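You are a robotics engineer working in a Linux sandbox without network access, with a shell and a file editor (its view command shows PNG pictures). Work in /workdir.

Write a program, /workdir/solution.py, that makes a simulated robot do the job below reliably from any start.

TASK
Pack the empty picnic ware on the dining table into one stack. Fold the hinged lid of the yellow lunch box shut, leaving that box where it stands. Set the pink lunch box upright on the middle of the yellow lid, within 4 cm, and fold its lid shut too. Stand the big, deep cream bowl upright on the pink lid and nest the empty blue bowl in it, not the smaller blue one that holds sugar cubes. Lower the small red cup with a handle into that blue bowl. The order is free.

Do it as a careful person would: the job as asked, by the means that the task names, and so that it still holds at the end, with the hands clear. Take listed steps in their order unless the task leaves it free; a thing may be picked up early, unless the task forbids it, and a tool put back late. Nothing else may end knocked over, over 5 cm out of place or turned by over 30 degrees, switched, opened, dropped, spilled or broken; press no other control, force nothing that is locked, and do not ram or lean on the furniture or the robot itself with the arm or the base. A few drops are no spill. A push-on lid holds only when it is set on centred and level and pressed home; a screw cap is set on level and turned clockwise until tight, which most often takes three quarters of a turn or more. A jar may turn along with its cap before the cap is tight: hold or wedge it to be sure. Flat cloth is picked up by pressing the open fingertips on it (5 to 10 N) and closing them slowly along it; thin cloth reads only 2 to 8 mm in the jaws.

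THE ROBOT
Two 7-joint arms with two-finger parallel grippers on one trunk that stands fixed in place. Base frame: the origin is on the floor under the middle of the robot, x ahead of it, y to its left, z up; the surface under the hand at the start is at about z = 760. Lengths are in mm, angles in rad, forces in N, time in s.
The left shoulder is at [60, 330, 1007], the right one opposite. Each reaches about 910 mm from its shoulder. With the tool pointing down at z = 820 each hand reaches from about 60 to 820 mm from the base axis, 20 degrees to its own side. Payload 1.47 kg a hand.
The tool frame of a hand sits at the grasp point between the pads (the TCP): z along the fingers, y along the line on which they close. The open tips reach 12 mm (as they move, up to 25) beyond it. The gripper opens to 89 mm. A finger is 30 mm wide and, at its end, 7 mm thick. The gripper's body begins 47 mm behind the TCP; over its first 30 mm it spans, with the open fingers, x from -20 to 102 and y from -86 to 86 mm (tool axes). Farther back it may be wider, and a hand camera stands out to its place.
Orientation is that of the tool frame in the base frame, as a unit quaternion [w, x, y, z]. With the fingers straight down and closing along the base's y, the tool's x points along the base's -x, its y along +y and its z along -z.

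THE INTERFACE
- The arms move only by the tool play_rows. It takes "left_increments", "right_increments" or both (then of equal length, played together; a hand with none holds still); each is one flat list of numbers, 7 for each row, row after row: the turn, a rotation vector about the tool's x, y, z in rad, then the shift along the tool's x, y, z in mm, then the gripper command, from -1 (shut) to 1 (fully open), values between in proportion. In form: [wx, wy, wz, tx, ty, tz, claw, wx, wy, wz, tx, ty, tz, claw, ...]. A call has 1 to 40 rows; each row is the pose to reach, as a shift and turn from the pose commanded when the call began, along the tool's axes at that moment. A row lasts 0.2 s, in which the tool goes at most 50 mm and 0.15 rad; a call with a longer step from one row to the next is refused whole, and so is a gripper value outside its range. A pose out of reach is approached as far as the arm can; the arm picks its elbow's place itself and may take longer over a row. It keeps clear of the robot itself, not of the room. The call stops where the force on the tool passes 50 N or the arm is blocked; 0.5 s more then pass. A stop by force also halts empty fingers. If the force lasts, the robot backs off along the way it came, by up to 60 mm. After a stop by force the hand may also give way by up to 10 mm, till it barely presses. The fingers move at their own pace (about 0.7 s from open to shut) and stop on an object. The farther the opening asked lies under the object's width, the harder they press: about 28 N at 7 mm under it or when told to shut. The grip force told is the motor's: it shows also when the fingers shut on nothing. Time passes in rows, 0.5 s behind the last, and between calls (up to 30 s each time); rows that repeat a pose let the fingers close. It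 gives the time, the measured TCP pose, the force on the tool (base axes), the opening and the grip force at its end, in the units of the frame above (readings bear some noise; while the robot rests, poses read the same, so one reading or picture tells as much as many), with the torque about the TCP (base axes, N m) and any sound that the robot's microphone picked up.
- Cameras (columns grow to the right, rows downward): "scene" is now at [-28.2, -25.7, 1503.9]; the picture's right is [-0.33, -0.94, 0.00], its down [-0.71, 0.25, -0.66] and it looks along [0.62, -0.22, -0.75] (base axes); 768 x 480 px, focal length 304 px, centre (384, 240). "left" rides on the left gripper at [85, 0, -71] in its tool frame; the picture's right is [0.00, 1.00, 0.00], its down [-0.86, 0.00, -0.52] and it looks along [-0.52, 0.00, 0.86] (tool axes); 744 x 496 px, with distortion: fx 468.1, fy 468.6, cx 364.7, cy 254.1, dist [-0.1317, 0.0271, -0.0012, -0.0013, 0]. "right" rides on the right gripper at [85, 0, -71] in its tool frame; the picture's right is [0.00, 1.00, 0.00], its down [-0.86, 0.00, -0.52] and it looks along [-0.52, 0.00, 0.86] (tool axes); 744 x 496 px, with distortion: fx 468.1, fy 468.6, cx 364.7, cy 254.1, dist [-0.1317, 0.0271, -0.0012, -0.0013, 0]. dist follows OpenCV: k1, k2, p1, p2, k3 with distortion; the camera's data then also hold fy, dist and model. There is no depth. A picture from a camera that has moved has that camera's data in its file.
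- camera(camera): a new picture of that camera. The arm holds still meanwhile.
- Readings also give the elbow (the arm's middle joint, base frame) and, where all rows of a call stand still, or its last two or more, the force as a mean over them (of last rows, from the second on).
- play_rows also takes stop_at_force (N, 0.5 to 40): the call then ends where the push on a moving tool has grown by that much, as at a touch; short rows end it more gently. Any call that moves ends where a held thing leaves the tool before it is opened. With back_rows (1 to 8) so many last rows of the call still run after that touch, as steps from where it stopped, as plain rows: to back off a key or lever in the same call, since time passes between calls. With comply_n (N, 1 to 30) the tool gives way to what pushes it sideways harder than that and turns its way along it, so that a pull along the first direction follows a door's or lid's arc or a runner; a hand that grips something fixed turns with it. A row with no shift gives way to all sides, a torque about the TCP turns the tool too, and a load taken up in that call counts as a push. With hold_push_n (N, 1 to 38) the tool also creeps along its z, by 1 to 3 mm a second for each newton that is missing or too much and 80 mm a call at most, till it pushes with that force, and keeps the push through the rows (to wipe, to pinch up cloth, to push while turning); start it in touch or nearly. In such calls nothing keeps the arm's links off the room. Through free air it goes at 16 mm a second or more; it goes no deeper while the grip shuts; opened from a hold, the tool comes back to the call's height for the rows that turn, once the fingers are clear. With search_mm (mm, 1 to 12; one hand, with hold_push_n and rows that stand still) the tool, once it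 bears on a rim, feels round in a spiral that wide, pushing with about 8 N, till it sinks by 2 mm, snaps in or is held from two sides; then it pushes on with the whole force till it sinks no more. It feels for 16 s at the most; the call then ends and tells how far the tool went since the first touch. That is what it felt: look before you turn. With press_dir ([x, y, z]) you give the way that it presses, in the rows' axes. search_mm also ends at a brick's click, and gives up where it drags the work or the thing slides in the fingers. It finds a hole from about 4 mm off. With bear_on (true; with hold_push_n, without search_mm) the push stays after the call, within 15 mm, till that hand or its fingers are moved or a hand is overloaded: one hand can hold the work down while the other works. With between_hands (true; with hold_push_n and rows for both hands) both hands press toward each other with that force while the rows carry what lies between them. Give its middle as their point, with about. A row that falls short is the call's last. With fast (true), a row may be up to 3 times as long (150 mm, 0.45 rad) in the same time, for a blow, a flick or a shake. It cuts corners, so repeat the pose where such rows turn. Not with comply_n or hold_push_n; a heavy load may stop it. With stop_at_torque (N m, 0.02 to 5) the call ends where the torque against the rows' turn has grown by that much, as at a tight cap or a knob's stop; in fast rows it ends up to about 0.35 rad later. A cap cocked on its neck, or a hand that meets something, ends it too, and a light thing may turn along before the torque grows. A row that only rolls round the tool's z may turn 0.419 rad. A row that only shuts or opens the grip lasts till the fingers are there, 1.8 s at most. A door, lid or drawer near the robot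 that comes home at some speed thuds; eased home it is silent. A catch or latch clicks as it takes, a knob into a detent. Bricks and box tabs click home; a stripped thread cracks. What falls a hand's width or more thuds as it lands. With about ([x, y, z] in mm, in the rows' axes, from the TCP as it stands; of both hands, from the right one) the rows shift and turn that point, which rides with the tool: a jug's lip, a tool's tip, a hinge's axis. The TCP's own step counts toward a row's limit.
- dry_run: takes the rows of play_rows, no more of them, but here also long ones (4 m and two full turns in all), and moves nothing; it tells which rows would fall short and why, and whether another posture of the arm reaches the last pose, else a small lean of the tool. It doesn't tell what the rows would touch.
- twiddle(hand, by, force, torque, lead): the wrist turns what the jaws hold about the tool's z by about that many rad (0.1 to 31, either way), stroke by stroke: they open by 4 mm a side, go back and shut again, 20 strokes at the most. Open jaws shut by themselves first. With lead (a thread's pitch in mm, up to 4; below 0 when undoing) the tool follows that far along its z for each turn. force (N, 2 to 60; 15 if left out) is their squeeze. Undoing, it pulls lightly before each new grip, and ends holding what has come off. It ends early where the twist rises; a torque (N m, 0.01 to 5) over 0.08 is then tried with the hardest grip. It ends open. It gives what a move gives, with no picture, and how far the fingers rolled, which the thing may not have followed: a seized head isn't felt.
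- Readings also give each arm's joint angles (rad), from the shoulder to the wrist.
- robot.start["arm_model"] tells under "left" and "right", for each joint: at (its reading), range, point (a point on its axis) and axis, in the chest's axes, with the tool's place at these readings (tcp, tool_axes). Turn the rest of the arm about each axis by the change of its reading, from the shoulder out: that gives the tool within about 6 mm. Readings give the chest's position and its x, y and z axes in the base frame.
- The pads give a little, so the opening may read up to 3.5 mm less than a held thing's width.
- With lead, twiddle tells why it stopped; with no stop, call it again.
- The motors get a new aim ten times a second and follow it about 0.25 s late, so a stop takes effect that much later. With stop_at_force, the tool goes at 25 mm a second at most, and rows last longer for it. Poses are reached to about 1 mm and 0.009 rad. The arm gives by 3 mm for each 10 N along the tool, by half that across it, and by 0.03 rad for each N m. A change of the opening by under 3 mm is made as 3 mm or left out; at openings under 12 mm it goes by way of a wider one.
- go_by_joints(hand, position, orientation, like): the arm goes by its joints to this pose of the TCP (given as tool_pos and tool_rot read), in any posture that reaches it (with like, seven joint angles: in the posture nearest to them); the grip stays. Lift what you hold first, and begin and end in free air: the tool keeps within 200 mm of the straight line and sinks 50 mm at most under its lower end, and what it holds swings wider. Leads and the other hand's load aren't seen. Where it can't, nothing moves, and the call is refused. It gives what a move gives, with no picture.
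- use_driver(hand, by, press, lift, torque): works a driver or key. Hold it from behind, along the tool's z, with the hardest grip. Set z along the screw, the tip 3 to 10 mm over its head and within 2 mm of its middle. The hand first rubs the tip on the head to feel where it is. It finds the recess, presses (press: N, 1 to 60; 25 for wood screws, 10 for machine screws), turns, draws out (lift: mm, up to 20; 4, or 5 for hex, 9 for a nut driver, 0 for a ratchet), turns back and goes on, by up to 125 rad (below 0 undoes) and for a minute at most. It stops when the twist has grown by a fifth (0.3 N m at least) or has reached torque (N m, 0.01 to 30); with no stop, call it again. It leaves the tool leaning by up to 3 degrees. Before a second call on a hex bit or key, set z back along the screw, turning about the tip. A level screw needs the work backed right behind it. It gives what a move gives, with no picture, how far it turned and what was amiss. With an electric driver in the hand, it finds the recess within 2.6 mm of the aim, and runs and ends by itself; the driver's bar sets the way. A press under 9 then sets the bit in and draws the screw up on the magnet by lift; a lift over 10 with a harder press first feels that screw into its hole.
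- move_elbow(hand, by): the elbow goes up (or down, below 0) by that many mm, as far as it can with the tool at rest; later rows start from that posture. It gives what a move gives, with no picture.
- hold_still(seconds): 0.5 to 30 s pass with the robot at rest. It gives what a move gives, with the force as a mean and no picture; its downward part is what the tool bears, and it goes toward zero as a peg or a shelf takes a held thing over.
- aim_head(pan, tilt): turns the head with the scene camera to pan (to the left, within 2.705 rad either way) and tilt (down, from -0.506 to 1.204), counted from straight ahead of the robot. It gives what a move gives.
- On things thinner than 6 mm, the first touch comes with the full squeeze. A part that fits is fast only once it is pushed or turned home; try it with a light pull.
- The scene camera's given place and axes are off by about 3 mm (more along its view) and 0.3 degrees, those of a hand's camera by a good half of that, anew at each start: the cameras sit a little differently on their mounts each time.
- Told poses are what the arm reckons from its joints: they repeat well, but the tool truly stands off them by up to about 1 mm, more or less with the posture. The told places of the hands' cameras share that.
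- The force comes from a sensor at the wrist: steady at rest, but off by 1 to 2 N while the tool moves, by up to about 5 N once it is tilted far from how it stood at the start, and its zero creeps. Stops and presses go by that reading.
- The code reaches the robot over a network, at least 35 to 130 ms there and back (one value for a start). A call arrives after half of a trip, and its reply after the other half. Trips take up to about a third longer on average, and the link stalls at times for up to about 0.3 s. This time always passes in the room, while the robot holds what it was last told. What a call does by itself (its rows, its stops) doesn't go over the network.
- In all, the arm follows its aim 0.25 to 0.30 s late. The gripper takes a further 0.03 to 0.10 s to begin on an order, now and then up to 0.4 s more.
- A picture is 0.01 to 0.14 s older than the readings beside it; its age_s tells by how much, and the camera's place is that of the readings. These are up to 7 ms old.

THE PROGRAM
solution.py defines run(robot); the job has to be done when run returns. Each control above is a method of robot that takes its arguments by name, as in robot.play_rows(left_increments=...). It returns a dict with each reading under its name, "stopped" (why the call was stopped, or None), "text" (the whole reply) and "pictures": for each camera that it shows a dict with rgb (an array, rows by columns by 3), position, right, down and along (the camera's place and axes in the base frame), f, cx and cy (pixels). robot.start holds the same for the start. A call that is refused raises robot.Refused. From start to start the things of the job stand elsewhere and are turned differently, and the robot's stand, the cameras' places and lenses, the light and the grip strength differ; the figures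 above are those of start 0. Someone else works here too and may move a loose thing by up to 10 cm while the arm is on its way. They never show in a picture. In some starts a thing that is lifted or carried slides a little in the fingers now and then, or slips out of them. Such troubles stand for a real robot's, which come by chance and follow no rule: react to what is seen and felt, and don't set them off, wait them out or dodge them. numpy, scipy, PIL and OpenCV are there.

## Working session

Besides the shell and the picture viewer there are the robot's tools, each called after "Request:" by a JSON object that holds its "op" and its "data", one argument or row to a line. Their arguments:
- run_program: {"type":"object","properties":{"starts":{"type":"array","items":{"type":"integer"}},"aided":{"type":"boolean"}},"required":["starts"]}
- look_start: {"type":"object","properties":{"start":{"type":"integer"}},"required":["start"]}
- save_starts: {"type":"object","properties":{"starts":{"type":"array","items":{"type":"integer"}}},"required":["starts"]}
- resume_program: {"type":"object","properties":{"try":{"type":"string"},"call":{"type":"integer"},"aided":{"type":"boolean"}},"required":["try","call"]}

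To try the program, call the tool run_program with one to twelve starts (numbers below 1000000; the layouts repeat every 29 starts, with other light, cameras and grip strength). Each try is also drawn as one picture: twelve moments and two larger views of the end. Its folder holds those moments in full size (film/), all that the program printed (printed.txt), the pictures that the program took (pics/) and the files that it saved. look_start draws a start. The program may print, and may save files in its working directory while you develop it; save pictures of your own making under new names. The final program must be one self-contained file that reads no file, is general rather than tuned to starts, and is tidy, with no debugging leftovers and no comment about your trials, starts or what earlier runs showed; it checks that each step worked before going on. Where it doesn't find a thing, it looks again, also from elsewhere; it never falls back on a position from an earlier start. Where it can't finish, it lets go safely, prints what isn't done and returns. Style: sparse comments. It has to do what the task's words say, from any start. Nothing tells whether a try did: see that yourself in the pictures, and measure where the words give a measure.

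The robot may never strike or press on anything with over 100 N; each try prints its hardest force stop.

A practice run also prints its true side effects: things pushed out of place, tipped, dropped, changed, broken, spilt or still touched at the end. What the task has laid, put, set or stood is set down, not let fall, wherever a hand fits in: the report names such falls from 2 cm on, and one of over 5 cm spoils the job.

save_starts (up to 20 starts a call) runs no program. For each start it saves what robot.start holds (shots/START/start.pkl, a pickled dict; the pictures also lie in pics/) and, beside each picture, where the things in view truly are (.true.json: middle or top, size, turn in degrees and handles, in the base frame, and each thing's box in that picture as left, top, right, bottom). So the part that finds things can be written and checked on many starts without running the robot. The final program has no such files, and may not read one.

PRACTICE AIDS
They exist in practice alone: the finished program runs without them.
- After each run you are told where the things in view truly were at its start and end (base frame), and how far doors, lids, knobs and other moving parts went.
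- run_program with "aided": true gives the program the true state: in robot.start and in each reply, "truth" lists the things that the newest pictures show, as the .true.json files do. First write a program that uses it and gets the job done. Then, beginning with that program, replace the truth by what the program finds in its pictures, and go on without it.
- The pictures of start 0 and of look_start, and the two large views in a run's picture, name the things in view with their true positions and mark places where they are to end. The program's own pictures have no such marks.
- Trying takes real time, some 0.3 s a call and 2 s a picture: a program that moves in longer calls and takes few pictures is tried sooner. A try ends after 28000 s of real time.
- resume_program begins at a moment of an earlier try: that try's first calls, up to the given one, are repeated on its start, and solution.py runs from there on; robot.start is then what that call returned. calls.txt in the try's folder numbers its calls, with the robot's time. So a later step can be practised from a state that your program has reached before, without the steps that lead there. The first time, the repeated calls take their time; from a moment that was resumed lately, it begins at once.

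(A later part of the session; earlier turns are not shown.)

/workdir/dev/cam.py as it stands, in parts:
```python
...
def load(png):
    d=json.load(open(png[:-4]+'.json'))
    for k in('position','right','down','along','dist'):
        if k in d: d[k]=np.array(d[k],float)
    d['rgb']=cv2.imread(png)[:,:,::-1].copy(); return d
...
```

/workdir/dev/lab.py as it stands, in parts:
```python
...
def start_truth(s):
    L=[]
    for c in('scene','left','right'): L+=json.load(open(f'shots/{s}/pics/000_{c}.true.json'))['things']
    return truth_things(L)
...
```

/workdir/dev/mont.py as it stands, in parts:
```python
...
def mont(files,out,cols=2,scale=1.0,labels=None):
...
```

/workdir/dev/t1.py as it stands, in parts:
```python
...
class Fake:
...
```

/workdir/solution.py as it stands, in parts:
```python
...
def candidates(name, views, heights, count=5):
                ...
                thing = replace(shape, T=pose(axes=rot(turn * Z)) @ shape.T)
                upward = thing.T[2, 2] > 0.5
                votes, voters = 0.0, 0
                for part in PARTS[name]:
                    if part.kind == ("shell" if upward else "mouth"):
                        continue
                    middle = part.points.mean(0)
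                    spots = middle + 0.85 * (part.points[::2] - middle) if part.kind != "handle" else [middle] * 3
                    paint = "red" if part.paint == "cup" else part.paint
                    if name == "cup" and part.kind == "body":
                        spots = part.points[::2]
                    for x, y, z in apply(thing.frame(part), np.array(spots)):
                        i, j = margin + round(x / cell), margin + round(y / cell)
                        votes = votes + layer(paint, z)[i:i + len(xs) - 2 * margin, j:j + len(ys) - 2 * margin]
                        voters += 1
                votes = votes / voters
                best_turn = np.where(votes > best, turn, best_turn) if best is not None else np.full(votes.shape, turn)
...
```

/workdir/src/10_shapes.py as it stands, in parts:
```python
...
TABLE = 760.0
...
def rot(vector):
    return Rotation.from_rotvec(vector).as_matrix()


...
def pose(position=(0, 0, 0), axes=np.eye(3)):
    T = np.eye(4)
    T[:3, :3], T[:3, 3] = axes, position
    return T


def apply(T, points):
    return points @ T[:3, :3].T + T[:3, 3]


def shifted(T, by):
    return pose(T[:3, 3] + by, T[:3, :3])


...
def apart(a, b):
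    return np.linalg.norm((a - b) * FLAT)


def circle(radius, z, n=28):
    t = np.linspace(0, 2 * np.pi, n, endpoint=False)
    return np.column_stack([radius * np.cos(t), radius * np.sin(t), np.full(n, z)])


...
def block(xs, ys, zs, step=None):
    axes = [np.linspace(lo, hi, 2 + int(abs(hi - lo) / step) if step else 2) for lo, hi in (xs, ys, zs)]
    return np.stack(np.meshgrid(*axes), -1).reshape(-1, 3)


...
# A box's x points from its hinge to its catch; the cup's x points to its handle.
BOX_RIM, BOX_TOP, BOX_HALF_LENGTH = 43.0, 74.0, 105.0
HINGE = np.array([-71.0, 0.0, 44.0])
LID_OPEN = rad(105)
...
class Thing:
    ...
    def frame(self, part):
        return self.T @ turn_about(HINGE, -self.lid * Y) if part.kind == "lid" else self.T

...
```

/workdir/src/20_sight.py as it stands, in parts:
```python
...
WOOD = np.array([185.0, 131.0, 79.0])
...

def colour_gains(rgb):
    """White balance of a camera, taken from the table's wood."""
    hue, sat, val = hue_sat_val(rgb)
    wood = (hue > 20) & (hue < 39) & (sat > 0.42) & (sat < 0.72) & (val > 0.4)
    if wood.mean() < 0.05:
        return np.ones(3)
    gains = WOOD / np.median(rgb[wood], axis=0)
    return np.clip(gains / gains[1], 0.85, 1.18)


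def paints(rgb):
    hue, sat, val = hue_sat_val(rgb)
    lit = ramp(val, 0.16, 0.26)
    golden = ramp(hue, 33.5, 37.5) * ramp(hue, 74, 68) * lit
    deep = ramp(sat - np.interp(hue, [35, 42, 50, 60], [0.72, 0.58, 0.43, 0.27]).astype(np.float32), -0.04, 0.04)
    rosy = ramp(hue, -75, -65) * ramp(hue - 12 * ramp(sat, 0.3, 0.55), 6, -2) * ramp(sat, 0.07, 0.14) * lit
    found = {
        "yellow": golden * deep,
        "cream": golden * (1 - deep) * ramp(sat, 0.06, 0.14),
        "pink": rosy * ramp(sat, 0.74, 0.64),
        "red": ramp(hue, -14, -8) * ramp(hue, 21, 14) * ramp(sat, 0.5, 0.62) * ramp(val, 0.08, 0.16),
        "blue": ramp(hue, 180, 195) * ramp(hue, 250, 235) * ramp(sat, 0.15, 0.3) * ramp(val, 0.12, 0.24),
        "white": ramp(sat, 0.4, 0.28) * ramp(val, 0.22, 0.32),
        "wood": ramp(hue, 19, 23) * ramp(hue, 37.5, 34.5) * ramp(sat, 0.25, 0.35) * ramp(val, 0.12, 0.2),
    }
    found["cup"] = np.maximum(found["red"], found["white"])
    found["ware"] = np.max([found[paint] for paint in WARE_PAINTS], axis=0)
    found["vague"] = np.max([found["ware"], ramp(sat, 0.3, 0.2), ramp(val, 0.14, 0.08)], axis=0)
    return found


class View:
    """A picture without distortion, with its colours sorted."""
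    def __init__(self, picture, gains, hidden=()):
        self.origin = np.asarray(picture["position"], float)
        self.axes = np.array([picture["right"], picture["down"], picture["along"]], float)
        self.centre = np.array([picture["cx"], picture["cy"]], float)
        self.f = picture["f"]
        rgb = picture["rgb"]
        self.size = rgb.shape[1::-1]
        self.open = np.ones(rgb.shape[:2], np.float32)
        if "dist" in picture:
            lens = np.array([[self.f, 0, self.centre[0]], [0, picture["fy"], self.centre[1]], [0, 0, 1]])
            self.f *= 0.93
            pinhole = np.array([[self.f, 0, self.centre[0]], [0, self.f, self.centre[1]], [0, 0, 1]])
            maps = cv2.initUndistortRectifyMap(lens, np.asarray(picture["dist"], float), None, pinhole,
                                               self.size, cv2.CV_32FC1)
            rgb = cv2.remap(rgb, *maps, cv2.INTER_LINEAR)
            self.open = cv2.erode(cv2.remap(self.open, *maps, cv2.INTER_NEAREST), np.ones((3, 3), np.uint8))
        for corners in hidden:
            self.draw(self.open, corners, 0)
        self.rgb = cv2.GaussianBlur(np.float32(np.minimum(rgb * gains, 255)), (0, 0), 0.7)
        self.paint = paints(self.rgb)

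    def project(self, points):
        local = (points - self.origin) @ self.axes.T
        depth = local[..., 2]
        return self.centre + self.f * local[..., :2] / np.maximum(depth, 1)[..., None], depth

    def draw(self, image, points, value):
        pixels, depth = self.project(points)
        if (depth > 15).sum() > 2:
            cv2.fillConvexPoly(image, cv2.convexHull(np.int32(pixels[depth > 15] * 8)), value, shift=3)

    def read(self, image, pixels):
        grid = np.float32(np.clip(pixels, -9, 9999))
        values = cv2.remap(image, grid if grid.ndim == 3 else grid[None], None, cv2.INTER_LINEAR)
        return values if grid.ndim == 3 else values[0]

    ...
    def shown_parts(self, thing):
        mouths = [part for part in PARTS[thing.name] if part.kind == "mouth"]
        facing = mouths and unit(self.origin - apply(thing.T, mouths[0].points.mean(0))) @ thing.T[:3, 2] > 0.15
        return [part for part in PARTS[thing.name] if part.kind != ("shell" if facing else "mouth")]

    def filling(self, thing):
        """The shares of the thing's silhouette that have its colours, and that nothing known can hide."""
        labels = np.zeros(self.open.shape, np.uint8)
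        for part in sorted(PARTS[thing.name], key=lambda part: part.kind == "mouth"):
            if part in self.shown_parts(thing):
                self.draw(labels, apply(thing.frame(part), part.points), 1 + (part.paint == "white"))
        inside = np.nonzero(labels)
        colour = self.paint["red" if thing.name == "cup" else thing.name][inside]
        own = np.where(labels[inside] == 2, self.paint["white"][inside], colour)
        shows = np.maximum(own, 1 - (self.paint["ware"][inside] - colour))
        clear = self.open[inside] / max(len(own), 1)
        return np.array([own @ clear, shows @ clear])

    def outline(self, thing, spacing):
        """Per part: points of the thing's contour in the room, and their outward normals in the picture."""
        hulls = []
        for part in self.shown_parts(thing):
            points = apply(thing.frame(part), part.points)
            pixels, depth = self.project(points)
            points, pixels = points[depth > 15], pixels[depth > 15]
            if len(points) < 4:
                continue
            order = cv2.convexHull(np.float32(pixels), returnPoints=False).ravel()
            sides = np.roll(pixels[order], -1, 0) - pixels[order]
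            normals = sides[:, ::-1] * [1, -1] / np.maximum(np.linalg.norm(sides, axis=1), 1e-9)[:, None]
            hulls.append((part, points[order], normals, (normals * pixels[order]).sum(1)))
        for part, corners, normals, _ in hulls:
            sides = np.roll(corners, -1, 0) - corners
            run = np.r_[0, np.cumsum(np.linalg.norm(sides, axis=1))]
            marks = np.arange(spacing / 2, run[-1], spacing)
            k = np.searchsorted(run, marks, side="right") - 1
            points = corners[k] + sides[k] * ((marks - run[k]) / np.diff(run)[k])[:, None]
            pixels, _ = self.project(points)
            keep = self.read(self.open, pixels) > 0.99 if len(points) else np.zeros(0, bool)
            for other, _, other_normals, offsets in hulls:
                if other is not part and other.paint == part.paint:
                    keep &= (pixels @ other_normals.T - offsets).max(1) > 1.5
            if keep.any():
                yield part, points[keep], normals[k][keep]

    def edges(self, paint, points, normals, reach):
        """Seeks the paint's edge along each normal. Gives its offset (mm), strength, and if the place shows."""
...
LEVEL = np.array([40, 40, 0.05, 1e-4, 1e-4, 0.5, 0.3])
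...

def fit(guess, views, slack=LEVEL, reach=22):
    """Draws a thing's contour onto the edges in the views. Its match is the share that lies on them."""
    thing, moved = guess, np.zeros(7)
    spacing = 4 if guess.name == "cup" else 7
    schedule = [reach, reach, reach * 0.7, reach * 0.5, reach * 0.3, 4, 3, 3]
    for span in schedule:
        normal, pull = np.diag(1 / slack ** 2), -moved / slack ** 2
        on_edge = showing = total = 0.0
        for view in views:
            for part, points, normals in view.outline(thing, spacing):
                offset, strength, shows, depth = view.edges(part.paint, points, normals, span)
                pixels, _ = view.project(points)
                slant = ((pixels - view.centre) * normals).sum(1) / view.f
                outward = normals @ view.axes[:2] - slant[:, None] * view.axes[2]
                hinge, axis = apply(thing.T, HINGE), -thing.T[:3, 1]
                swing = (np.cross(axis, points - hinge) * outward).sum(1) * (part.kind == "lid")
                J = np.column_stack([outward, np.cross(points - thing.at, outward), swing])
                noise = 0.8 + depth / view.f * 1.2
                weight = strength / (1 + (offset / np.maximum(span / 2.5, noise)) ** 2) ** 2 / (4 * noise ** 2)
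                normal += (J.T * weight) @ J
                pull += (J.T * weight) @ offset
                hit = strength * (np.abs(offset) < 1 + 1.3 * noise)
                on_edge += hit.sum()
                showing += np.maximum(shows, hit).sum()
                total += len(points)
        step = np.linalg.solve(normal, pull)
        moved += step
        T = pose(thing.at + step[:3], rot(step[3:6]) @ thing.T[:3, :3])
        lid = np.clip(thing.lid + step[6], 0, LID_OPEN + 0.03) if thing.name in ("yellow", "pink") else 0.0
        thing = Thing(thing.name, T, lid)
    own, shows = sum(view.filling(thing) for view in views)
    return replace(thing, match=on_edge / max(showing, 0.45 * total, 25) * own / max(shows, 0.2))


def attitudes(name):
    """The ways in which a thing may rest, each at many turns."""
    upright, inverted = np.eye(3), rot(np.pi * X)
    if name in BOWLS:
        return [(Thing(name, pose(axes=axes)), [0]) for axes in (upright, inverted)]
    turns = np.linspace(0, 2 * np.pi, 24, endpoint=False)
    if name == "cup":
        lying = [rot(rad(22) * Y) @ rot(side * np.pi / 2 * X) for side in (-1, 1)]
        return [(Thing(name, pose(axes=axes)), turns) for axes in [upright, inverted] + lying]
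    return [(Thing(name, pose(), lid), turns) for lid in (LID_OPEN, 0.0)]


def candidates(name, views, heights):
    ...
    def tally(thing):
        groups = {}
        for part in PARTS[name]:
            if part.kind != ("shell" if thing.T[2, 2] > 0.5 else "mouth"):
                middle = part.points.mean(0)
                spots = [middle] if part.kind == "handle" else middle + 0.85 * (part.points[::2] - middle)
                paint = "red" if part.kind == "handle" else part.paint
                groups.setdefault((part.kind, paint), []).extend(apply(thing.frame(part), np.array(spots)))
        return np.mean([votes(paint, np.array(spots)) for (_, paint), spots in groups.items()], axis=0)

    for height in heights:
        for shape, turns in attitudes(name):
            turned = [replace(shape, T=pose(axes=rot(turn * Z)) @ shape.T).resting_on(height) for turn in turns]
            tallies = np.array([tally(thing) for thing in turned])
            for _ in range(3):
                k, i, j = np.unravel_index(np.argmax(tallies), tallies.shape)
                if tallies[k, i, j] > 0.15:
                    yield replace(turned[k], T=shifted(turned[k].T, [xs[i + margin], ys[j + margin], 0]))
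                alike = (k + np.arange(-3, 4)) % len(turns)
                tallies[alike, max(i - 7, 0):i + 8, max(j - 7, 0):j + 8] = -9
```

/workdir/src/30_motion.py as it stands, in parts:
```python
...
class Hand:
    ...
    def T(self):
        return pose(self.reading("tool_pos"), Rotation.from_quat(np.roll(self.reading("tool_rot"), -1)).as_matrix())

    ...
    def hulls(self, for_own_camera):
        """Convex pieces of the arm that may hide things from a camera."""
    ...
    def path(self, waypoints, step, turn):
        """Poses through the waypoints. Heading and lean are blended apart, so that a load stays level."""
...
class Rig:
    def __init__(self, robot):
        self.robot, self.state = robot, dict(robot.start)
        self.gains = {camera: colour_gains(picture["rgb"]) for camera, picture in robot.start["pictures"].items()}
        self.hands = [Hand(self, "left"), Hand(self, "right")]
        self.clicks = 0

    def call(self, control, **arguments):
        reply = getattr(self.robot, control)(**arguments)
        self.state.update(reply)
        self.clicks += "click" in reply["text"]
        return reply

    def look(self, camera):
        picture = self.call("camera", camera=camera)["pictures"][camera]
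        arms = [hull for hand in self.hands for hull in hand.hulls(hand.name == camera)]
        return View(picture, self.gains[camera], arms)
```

View /workdir/view/a.png

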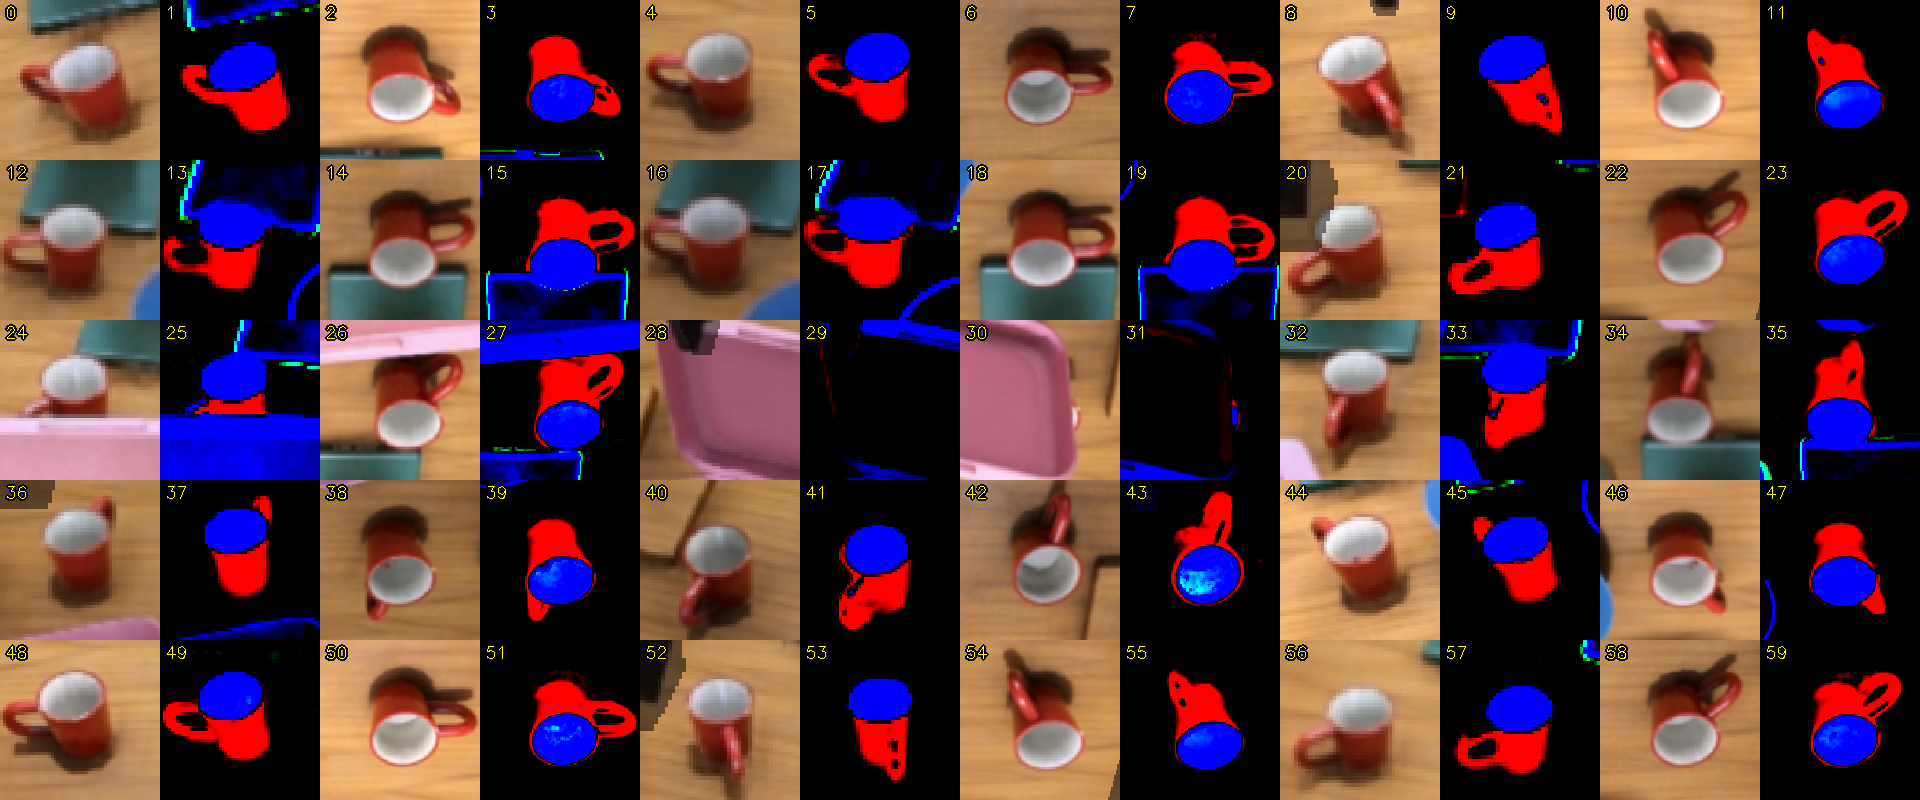

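View /workdir/view/b.png

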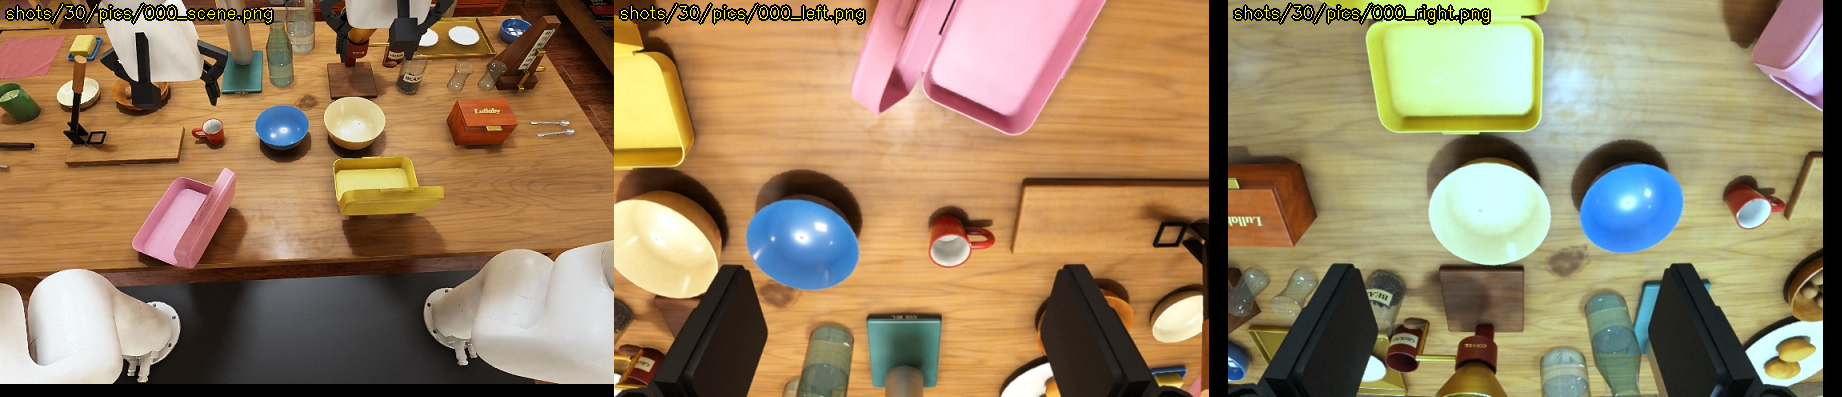

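```bash
cd /workdir && python3 - <<'EOF'
s=open('src/20_sight.py').read()
a=s.index('def colour_gains'); b=s.index('def paints')
s=s[:a]+'''def colour_gains(rgb):
    """White balance of a camera, taken from the commonest colour that may be the table's wood."""
    pixels = np.float32(rgb[::3, ::3].reshape(-1, 3))
    pixels = pixels[(pixels.min(1) > 25) & (pixels[:, 1] > 85) & (pixels.max(1) < 250)]
    casts = np.log(pixels / WOOD)
    casts = casts - casts[:, 1:2]
    cast = np.zeros(3)
    for width in (0.45, 0.3, 0.2, 0.15, 0.15):
        alike = (np.abs(casts - cast) < [width, 1, 1.5 * width]).all(1)
        if alike.sum() > 500:
            cast = np.median(casts[alike], axis=0)
    return np.exp(-np.clip(cast, -0.4, 0.4))


'''+s[b:]
s=s.replace('paint = "red" if part.kind == "handle" else part.paint','paint = "red" if part.paint == "cup" else part.paint')
open('src/20_sight.py','w').write(s)
EOF
python3 - <<'EOF'
import sys; sys.path.insert(0,'dev')
from t1 import *
G=np.array([[colour_gains(load(f'shots/{s}/pics/000_{c}.png')['rgb']) for c in('scene','left','right')] for s in range(40)])
print(np.percentile(G[...,0],[0,10,50,90,100],axis=0).round(2).T, np.percentile(G[...,2],[0,10,50,90,100],axis=0).round(2).T, G[30].round(2))
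EOF
(OMP_NUM_THREADS=1 python3 dev/t1.py $(seq 0 19) > /tmp/a.txt 2>&1 & OMP_NUM_THREADS=1 python3 dev/t1.py $(seq 20 39) > /tmp/b.txt 2>&1; wait); cat /tmp/a.txt /tmp/b.txt | awk -F'|' '{ if ($0 ~ /!/) print; else printf "%s", $1 $6 }' | sed 's/ [0-9.]*s/;/g'
```

```text
[[0.86 0.91 0.99 1.34 1.46]
 [0.9  0.94 0.99 1.04 1.09]
 [0.86 0.93 0.97 1.03 1.36]] [[0.67 0.67 1.06 1.15 1.19]
 [0.99 1.02 1.07 1.14 1.17]
 [0.84 1.01 1.06 1.12 1.17]] [[1.01 1.   1.05]
 [1.03 1.   1.03]
 [1.36 1.   0.84]]
 0 | y 2 0 44/21 | p 3 -1 59/24 | c 1 0 58/20 | b 7 0 72/45 | c 4 128 42/37!;
 1  c 3 -1 64/35; 2  c 2 0 60/33; 3  c 5 -1 76/41; 4 | y 2 0 47/7 | p 2 0 68/18 | c 1 0 64/23 | b 1 0 63/34 | c 654 -114 32/27!;
 5  c 2 4 48/32; 6 | y 2 0 81/27 | p 2 0 84/45 | c 3 0 77/27 | b 4 0 96/46 | c 651 -144 60/60!;
 7  c 2 2 71/36; 8  c 4 3 71/37; 9 | y 3 -1 25/14 | p 1 -1 61/23 | c 2 0 62/21 | b 2 0 70/37 | c 2 175 41/25!;
10 | y 2 180 18/7! | p 3 0 62/36 | c 1 0 64/22 | b 4 0 62/21 | c 5 2 42/39;
11  c 1 -4 71/55;12  c 0 4 75/40;13 | y 2 -0 86/24 | p 1 -0 82/40 | c 3 0 87/33 | b 3 0 94/47 | c 139 -100 44/41!;
14 | y 3 -0 76/24 | p 2 -0 84/28 | c 5 0 69/23 | b 5 0 77/43 | c 5 8 27/25!;
15  c 1 1 66/59;16  c 3 0 60/47;17  c 5 -1 52/43;18  c 2 1 68/43;19  c 4 1 75/31;20 | y 2 0 62/23 | p 4 -1 66/22 | c 3 0 72/27 | b 6 0 62/34 | c 281 152 38/37!;
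21  c 2 -1 71/32;22 | y 1 -0 93/13 | p 2 0 86/32 | c 2 0 86/32 | b 1 0 82/51 | c 18 -137 16/13!;
23 | y 0 0 81/25 | p 1 0 96/37 | c 1 0 94/32 | b 1 0 97/37 | c 3 -173 73/34!;
24  c 3 1 48/27;25  c 2 3 70/47;26 | y 2 -0 87/11 | p 1 -0 81/42 | c 2 0 86/24 | b 1 0 94/50 | c 352 163 23/22!;
27 | y 2 -0 94/21 | p 3 -0 85/28 | c 2 0 92/36 | b 3 0 97/50 | c 542 -58 29/27!;
28  c 4 3 59/38;29 | y 2 0 88/50 | p 4 0 68/28 | c 3 0 67/28 | b 4 0 86/52 | c 10 141 26/24!;
30 | y 10 0 69/23! | p 14 0 86/19! | c 3 0 69/29 | b 3 0 77/33 | c 3 3 56/33;
31  c 1 0 68/33;32  c 4 2 70/43;33 | y 2 0 53/21 | p 1 -0 78/25 | c 3 0 72/23 | b 2 0 80/41 | c 436 173 37/35!;
34  c 2 0 59/33;35  c 2 3 70/43;36  c 1 1 68/50;37  c 2 2 72/28;38 | y 1 0 89/12 | p 1 -0 80/32 | c 2 0 84/25 | b 2 0 95/50 | c 8 180 29/26!;
39  c 1 0 68/41;
```

```bash
cd /workdir && python3 - <<'EOF'
import json,collections
S=collections.defaultdict(lambda:collections.defaultdict(list))
for s in range(40):
    for c in('scene','left','right'):
        for t in json.load(open(f'shots/{s}/pics/000_{c}.true.json'))['things']:
            if 'size' in t and t['name'] in('lunch box','mixing bowl','soup bowl','coffee cup'):
                L=S[t['name']][tuple(t['size'])]
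                if s not in L: L.append(s)
for n,d in S.items():
    for k,v in d.items(): print(n,k,v if len(v)<20 else len(v))
for s in(1,30):
    for t in json.load(open(f'shots/{s}/pics/000_scene.true.json'))['things']:
        if 'lunch' in t['name']: print(s,{k:v for k,v in t.items() if k in('name','centre','pivot','size','now','handles')})
EOF
```

```text
lunch box (210.0, 138.0, 43.0) 40
mixing bowl (170.0, 166.0, 71.0) 40
soup bowl (150.0, 146.0, 61.0) 40
coffee cup (95.0, 57.0, 55.0) 40
1 {'name': 'lunch box lid', 'centre': [278.0, -200.0, 870.0], 'handles': [[276.0, -200.0, 941.0]], 'pivot': [319.0, -200.0, 804.0], 'now': 105.0}
1 {'name': 'lunch box', 'centre': [305.0, 287.0, 781.0], 'size': [210.0, 138.0, 43.0]}
1 {'name': 'second lunch box lid', 'centre': [261.0, 184.0, 870.0], 'handles': [[260.0, 183.0, 941.0]], 'pivot': [277.0, 222.0, 804.0], 'now': 105.0}
1 {'name': 'lunch box', 'centre': [390.0, -200.0, 781.0], 'size': [210.0, 138.0, 43.0]}
30 {'name': 'lunch box lid', 'centre': [278.0, -200.0, 870.0], 'handles': [[276.0, -200.0, 941.0]], 'pivot': [319.0, -200.0, 804.0], 'now': 105.0}
30 {'name': 'lunch box', 'centre': [305.0, 287.0, 781.0], 'size': [210.0, 138.0, 43.0]}
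30 {'name': 'second lunch box lid', 'centre': [261.0, 184.0, 870.0], 'handles': [[260.0, 182.0, 941.0]], 'pivot': [277.0, 222.0, 804.0], 'now': 105.0}
30 {'name': 'lunch box', 'centre': [390.0, -200.0, 781.0], 'size': [210.0, 138.0, 43.0]}
```

```bash
cd /workdir && python3 - <<'EOF'
s=open('src/20_sight.py').read()
a=s.index('def colour_gains'); b=s.index('def paints')
s=s[:a]+'''def colour_gains(view):
    """White balance of a camera, taken from the commonest colour on the table: its wood."""
    spots, _ = view.project(block((300, 850), (-450, 500), (TABLE, TABLE), 10))
    pixels = view.read(view.rgb, spots)[view.read(view.open, spots) > 0.99]
    pixels = pixels[(pixels.min(1) > 25) & (pixels[:, 1] > 70) & (pixels.max(1) < 253)]
    casts = np.log(pixels / WOOD)
    casts = casts - casts[:, 1:2]
    cast = np.zeros(3)
    for width in (0.45, 0.3, 0.2, 0.15, 0.15):
        alike = (np.abs(casts - cast) < [width, 1, 1.5 * width]).all(1)
        if alike.sum() > 100:
            cast = np.median(casts[alike], axis=0)
    return np.exp(-np.clip(cast, -0.4, 0.4))


'''+s[b:]
open('src/20_sight.py','w').write(s)
s=open('src/30_motion.py').read()
s=s.replace('''        self.gains = {camera: colour_gains(picture["rgb"]) for camera, picture in robot.start["pictures"].items()}
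        self.hands = [Hand(self, "left"), Hand(self, "right")]
''','''        self.hands = [Hand(self, "left"), Hand(self, "right")]
        self.gains = {camera: colour_gains(self.view(camera, np.ones(3))) for camera in robot.start["pictures"]}
''')
a=s.index('    def look(')
s=s[:a]+'''    def view(self, camera, gains):
        arms = [hull for hand in self.hands for hull in hand.hulls(hand.name == camera)]
        return View(self.state["pictures"][camera], gains, arms)

    def look(self, camera):
        self.call("camera", camera=camera)
        return self.view(camera, self.gains[camera])


'''
open('src/30_motion.py','w').write(s)
EOF
cat > dev/t3.py <<'EOF'
import sys; sys.path.insert(0,'dev')
from t1 import *
ims=[];G=[]
for s in map(int,sys.argv[1:]):
    th=start_truth(s); r=Rig(Fake(pickle.load(open(f'shots/{s}/start.pkl','rb')))); V=[r.look(c) for c in('scene','left','right')]
    t=fit(Thing('cup',pose(th['cup']['p'],rot(th['cup']['yaw']*Z))),V,reach=10); G.append(list(r.gains.values()))
    f=[v.filling(t) for v in V]; o,sh=sum(f)
    print(s,'%.2f edge %.2f'%(t.match,t.match/(o/sh)),np.round(f,2).tolist(),'err %.0f'%apart(t.at,th['cup']['p']))
    for v in V:
        u,d=v.project(t.at+28*Z); w=int(75*v.f/d); u=np.int32(u); S=200/(2*w)
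        im=cv2.warpAffine(np.uint8(v.rgb[:,:,::-1]*(0.5+0.5*v.open[...,None])),np.array([[S,0,100-S*u[0]],[0,S,100-S*u[1]]]),(200,200))
        for part,P,N in v.outline(t,4):
            for q in v.project(P)[0]: cv2.circle(im,tuple(np.int32((q-u)*S+100.5)),1,(0,255,0),-1)
        ims.append(im)
mont(ims,'view/a.png',9,1); G=np.array(G); print(G[...,0].min(),G[...,0].max(),G[...,2].min(),G[...,2].max())
EOF
python3 dev/t3.py 0 4 5 6 9 14 20 22 23 26 27 29 33 38 30; python3 dev/t1.py 30 > /tmp/a.txt; cat /tmp/a.txt; cp view/a.png view/b.png;python3 dev/t3.py 0 4 5 6 9 14 20 22 23 26 27 29 33 38 30 >/dev/null
```

```text
0 0.60 edge 0.83 [[0.6600000262260437, 0.9800000190734863], [0.75, 0.9700000286102295], [0.3799999952316284, 0.5400000214576721]] err 4
4 0.57 edge 0.78 [[0.5899999737739563, 0.9599999785423279], [0.7900000214576721, 0.949999988079071], [0.20000000298023224, 0.28999999165534973]] err 3
5 0.67 edge 0.86 [[0.6499999761581421, 0.9399999976158142], [0.7699999809265137, 0.9300000071525574], [0.6800000071525574, 0.8399999737739563]] err 4
6 0.61 edge 0.83 [[0.6299999952316284, 0.949999988079071], [0.7799999713897705, 0.9599999785423279], [0.0, 0.0]] err 6
9 0.61 edge 0.84 [[0.6200000047683716, 0.9800000190734863], [0.7699999809265137, 0.9700000286102295], [0.6899999976158142, 0.8899999856948853]] err 2
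14 0.49 edge 0.71 [[0.6000000238418579, 0.9700000286102295], [0.7300000190734863, 0.9599999785423279], [0.0, 0.0]] err 1
20 0.37 edge 0.57 [[0.46000000834465027, 0.9800000190734863], [0.6899999976158142, 0.9700000286102295], [0.3700000047683716, 0.41999998688697815]] err 1
22 0.63 edge 0.84 [[0.5699999928474426, 0.8600000143051147], [0.7599999904632568, 0.9800000190734863], [0.7300000190734863, 0.9399999976158142]] err 0
23 0.70 edge 0.92 [[0.6899999976158142, 0.9800000190734863], [0.7699999809265137, 0.9800000190734863], [0.7799999713897705, 0.9700000286102295]] err 3
26 0.61 edge 0.84 [[0.6499999761581421, 0.9900000095367432], [0.7599999904632568, 0.9700000286102295], [0.6800000071525574, 0.8899999856948853]] err 0
27 0.63 edge 0.85 [[0.6299999952316284, 0.9800000190734863], [0.7900000214576721, 0.9700000286102295], [0.7599999904632568, 0.9700000286102295]] err 3
29 0.54 edge 0.75 [[0.6000000238418579, 0.949999988079071], [0.7699999809265137, 0.9700000286102295], [0.25, 0.3499999940395355]] err 4
33 0.62 edge 0.90 [[0.6600000262260437, 0.9599999785423279], [0.8100000023841858, 0.9599999785423279], [0.09000000357627869, 0.3499999940395355]] err 1
38 0.68 edge 0.91 [[0.6899999976158142, 0.9800000190734863], [0.7400000095367432, 0.9800000190734863], [0.5699999928474426, 0.7099999785423279]] err 1
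30 0.55 edge 0.76 [[0.550000011920929, 0.9900000095367432], [0.8100000023841858, 0.9700000286102295], [0.7599999904632568, 0.9900000095367432]] err 3
0.8664718457681763 1.3663804651515625 0.8381732670348405 1.1421208396796119
30 | y 10 0 68/20! | p 14 0 86/18! | c 3 0 71/30 | b 3 0 77/33 | c 3 3 55/34 1.9s
```

View /workdir/view/a.png

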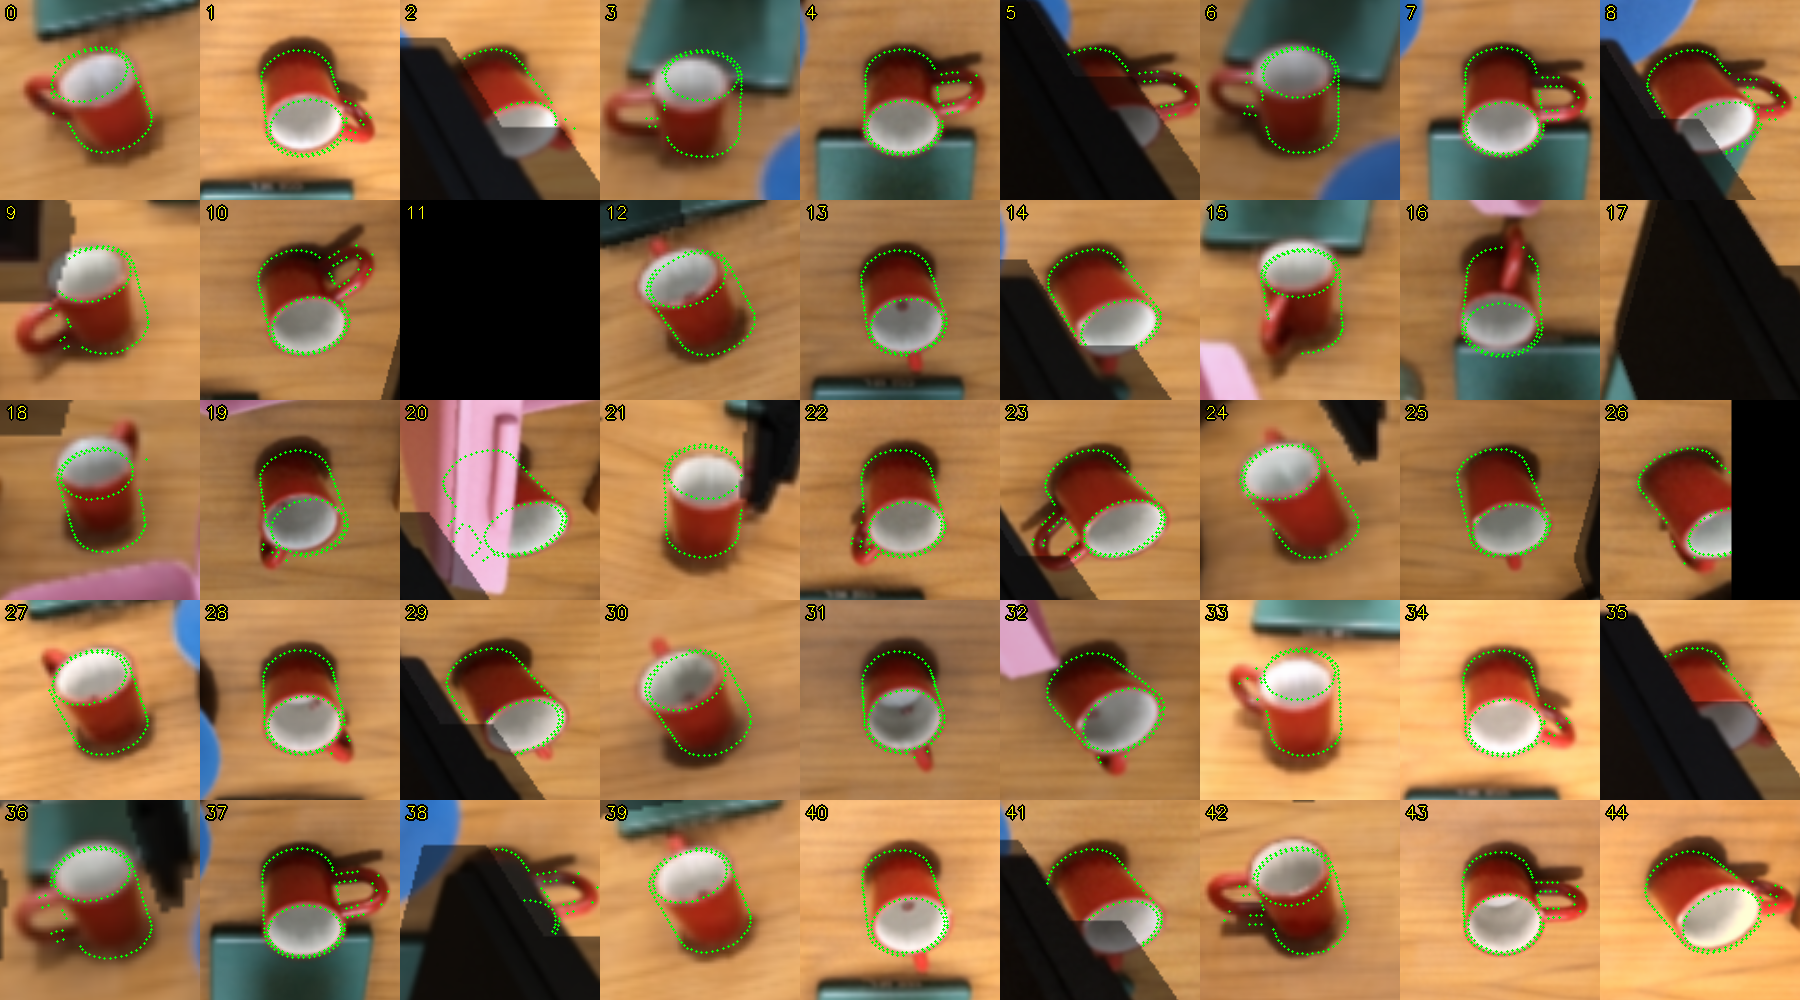

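View /workdir/view/b.png

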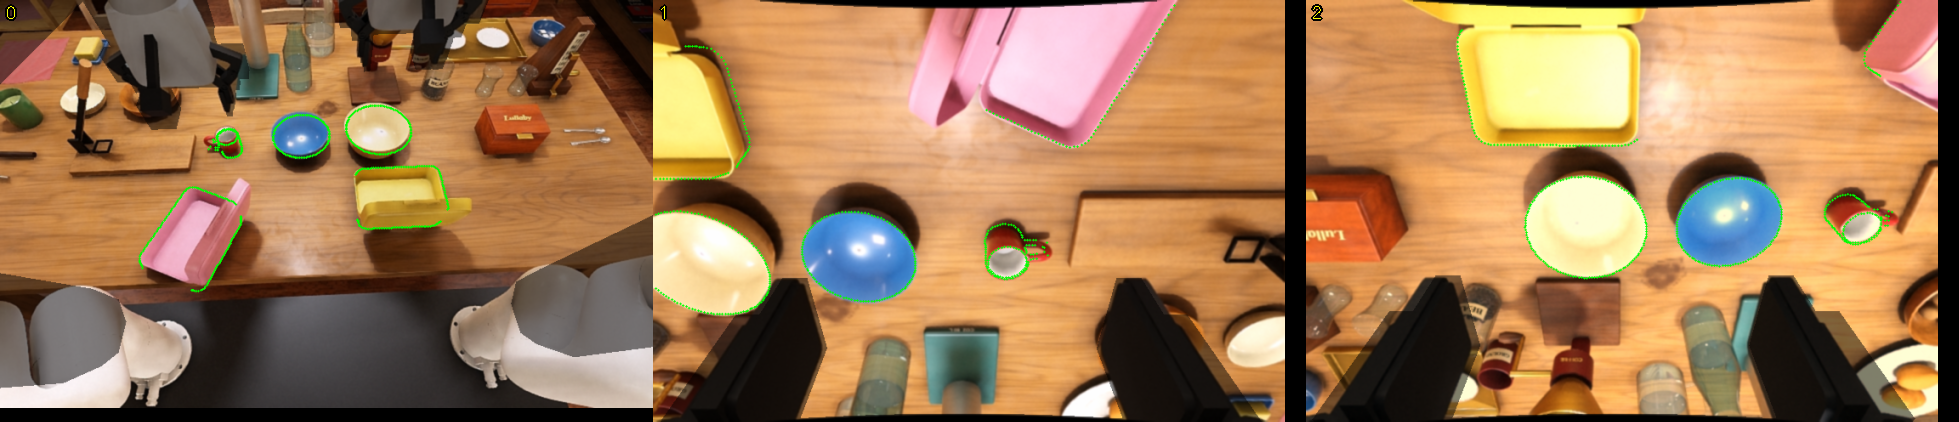

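```bash
cd /workdir && python3 - <<'EOF'
s=open('src/20_sight.py').read()
a=s.index('    def filling'); b=s.index('    def outline')
s=s[:a]+'''    def filling(self, thing):
        """As shares of the thing's silhouette: its colours inside, and all that they could have covered."""
        labels = np.zeros(self.open.shape, np.uint8)
        for part in sorted(self.shown_parts(thing), key=lambda part: part.kind == "mouth"):
            self.draw(labels, apply(thing.frame(part), part.points), 1 + (part.paint == "white"))
        if not labels.any():
            return np.zeros(2)
        band = int(min(22 * self.f / max(self.project(thing.at)[1], 1), 60))
        x, y, w, h = cv2.boundingRect(labels)
        box = np.s_[max(y - band, 0):y + h + band, max(x - band, 0):x + w + band]
        labels, colour = labels[box], self.paint["red" if thing.name == "cup" else thing.name][box]
        own = np.choose(labels, [0, colour, self.paint["white"][box]])
        unhidden = np.maximum(own, 1 - (self.paint["ware"][box] - colour))
        beside = cv2.distanceTransform(np.uint8(labels == 0), cv2.DIST_L2, 3)
        due = np.where(labels > 0, unhidden, colour * (beside < band) * (beside > band / 6))
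        weight = self.open[box] / np.count_nonzero(labels)
        return np.array([(own * weight).sum(), (due * weight).sum()])

'''+s[b:]
s=s.replace('''                    keep &= (pixels @ other_normals.T - offsets).max(1) > 1.5
''','''                    margin = -0.1 if part.kind == other.kind else 1.5
                    keep &= (pixels @ other_normals.T - offsets).max(1) > margin
''')
s=s.replace('''        self.open = np.ones(rgb.shape[:2], np.float32)
''','''        self.open = np.ones(rgb.shape[:2], np.float32)
        self.doubt = 0.55 if "dist" in picture else 1.0
''')
a=s.index('def fit('); b=s.index('def attitudes')
s=s[:a]+'''def fit(guess, views, slack=LEVEL, reach=22):
    """Draws a thing's contour onto the edges in the views, each of which may be a little off sideways."""
    errors = [view.doubt * np.hypot(3, 0.005 * np.linalg.norm(guess.at - view.origin)) for view in views]
    slack = np.r_[slack, np.repeat(errors, 2)]
    thing, moved = guess, np.zeros(len(slack))
    spacing = 4 if guess.name == "cup" else 7

    def as_seen(k):
        return replace(thing, T=shifted(thing.T, moved[7 + 2 * k:9 + 2 * k] @ views[k].axes[:2]))

    for span in (reach, reach, reach * 0.7, reach * 0.5, reach * 0.3, 4, 3, 3):
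        normal, pull = np.diag(1 / slack ** 2), -moved / slack ** 2
        on_edge = showing = total = 0.0
        for k, view in enumerate(views):
            for part, points, normals in view.outline(as_seen(k), spacing):
                offset, strength, shows, depth = view.edges(part.paint, points, normals, span)
                slant = ((view.project(points)[0] - view.centre) * normals).sum(1) / view.f
                outward = normals @ view.axes[:2] - slant[:, None] * view.axes[2]
                J = np.zeros((len(points), len(slack)))
                J[:, :3], J[:, 3:6] = outward, np.cross(points - thing.at, outward)
                if part.kind == "lid":
                    J[:, 6] = (np.cross(points - apply(thing.T, HINGE), thing.T[:3, 1]) * outward).sum(1)
                J[:, 7 + 2 * k:9 + 2 * k] = normals
                noise = 0.8 + depth / view.f * 1.2
                weight = strength / (1 + (offset / np.maximum(span / 2.5, noise)) ** 2) ** 2 / (4 * noise ** 2)
                normal += (J.T * weight) @ J
                pull += (J.T * weight) @ offset
                hit = strength * (np.abs(offset) < 1 + 1.3 * noise)
                on_edge += hit.sum()
                showing += np.maximum(shows, hit).sum()
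                total += len(points)
        step = np.linalg.solve(normal, pull)
        moved += step
        lid = np.clip(thing.lid + step[6], 0, LID_OPEN + 0.03) if thing.name in BOXES else 0.0
        thing = Thing(thing.name, pose(thing.at + step[:3], rot(step[3:6]) @ thing.T[:3, :3]), lid)
    own, due = sum(view.filling(as_seen(k)) for k, view in enumerate(views))
    return replace(thing, match=on_edge / max(showing, 0.45 * total, 25) * own / max(due, 0.2))


'''+s[b:]
a=s.index('            for _ in range(3):\n                k, i, j')
s=s[:a]+'''            enough = max(0.15, 0.6 * tallies.max())
            for _ in range(3):
                _, i, j = np.unravel_index(np.argmax(tallies), tallies.shape)
                near = tallies[:, max(i - 2, 0):i + 3, max(j - 2, 0):j + 3].max((1, 2))
                while near.max() > enough:
                    k = np.argmax(near)
                    yield replace(turned[k], T=shifted(turned[k].T, [xs[i + margin], ys[j + margin], 0]))
                    near[(k + np.arange(-3, 4)) % len(turns)] = -9
                tallies[:, max(i - 7, 0):i + 8, max(j - 7, 0):j + 8] = -9


'''
open('src/20_sight.py','w').write(s)
s=open('src/10_shapes.py').read()
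s=s.replace('BOX_RIM, BOX_TOP, BOX_HALF_LENGTH =','BOXES = ("yellow", "pink")\nBOX_RIM, BOX_TOP, BOX_HALF_LENGTH =')
open('src/10_shapes.py','w').write(s)
EOF
(OMP_NUM_THREADS=1 python3 dev/t1.py $(seq 0 19) > /tmp/a.txt 2>&1 & OMP_NUM_THREADS=1 python3 dev/t1.py $(seq 20 39) > /tmp/b.txt 2>&1; wait); cat /tmp/a.txt /tmp/b.txt | awk -F'|' '{ if ($0 ~ /!/ || NR%8==0) print; else printf "%s", $1 $6 }' | sed 's/ [0-9.]*s\([ 0-9]\)/;\1/g'
```

```text
 0 | y 4 0 95/27 | p 4 0 89/28 | c 3 0 85/21 | b 6 0 93/52 | c 369 145 23/20! 2.9s
 1  c 2 -3 74/37; 2  c 1 -0 67/41; 3  c 4 -0 76/40; 4 | y 1 0 91/0 | p 2 -0 92/11 | c 3 0 93/29 | b 3 0 96/52 | c 377 -21 23/22! 2.6s
 5  c 2 1 72/24; 6  c 4 2 72/59; 7 | y 3 0 90/25 | p 1 0 92/38 | c 2 0 86/27 | b 3 0 89/53 | c 3 2 73/41 2.7s
 8  c 4 1 67/35; 9  c 2 0 76/22;10  c 4 3 73/41;11  c 2 0 75/58;12  c 1 2 79/42;13 | y 2 0 91/18 | p 1 -0 88/35 | c 3 0 94/31 | b 4 0 94/44 | c 244 -9 27/24! 3.3s
14  c 0 0 70/35;15 | y 1 0 85/0 | p 3 -0 86/46 | c 2 0 88/31 | b 1 0 94/47 | c 1 -0 75/60 1.9s
16  c 3 0 74/47;17  c 5 -2 75/43;18  c 2 -0 73/30;19  c 2 -0 77/40;20 | y 1 0 93/0 | p 1 -0 93/24 | c 1 0 93/22 | b 2 0 90/48 | c 174 88 34/32! 2.7s
21  c 3 0 75/36;22 | y 1 0 95/42 | p 2 0 92/28 | c 1 0 94/33 | b 1 0 88/52 | c 301 37 42/17! 2.2s
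23 | y 2 0 85/23 | p 1 0 96/27 | c 1 0 94/32 | b 2 0 97/36 | c 1 1 75/31 2.7s
24  c 2 1 72/31;25 | y 2 0 89/24 | p 1 -0 98/54 | c 1 0 93/37 | b 2 0 93/48 | c 798 159 49/33! 2.7s
26 | y 3 -0 92/0 | p 2 -0 88/0 | c 3 0 89/24 | b 2 0 93/50 | c 273 38 25/21! 2.4s
27 | y 3 -0 94/32 | p 2 -0 91/31 | c 2 0 94/34 | b 3 0 97/53 | c 327 -10 28/23! 3.0s
28  c 3 1 66/43;29 | y 1 0 93/35 | p 2 0 74/24 | c 4 0 75/19 | b 5 0 91/51 | c 656 -68 26/25! 2.8s
30  c 3 -1 76/29;31 | y 3 -0 87/26 | p 3 0 95/33 | c 1 0 91/39 | b 0 0 94/44 | c 1 -0 71/34 3.0s
32  c 4 -0 74/41;33  c 4 0 64/35;34  c 2 0 78/31;35  c 2 1 74/46;36  c 2 1 71/43;37  c 2 1 67/33;38 | y 1 0 89/25 | p 1 -0 81/32 | c 2 0 87/27 | b 2 0 94/57 | c 413 2 25/23! 3.5s
39 | y 2 0 92/0 | p 3 0 90/13 | c 2 0 93/26 | b 2 0 92/40 | c 1 2 73/45 1.7s
```

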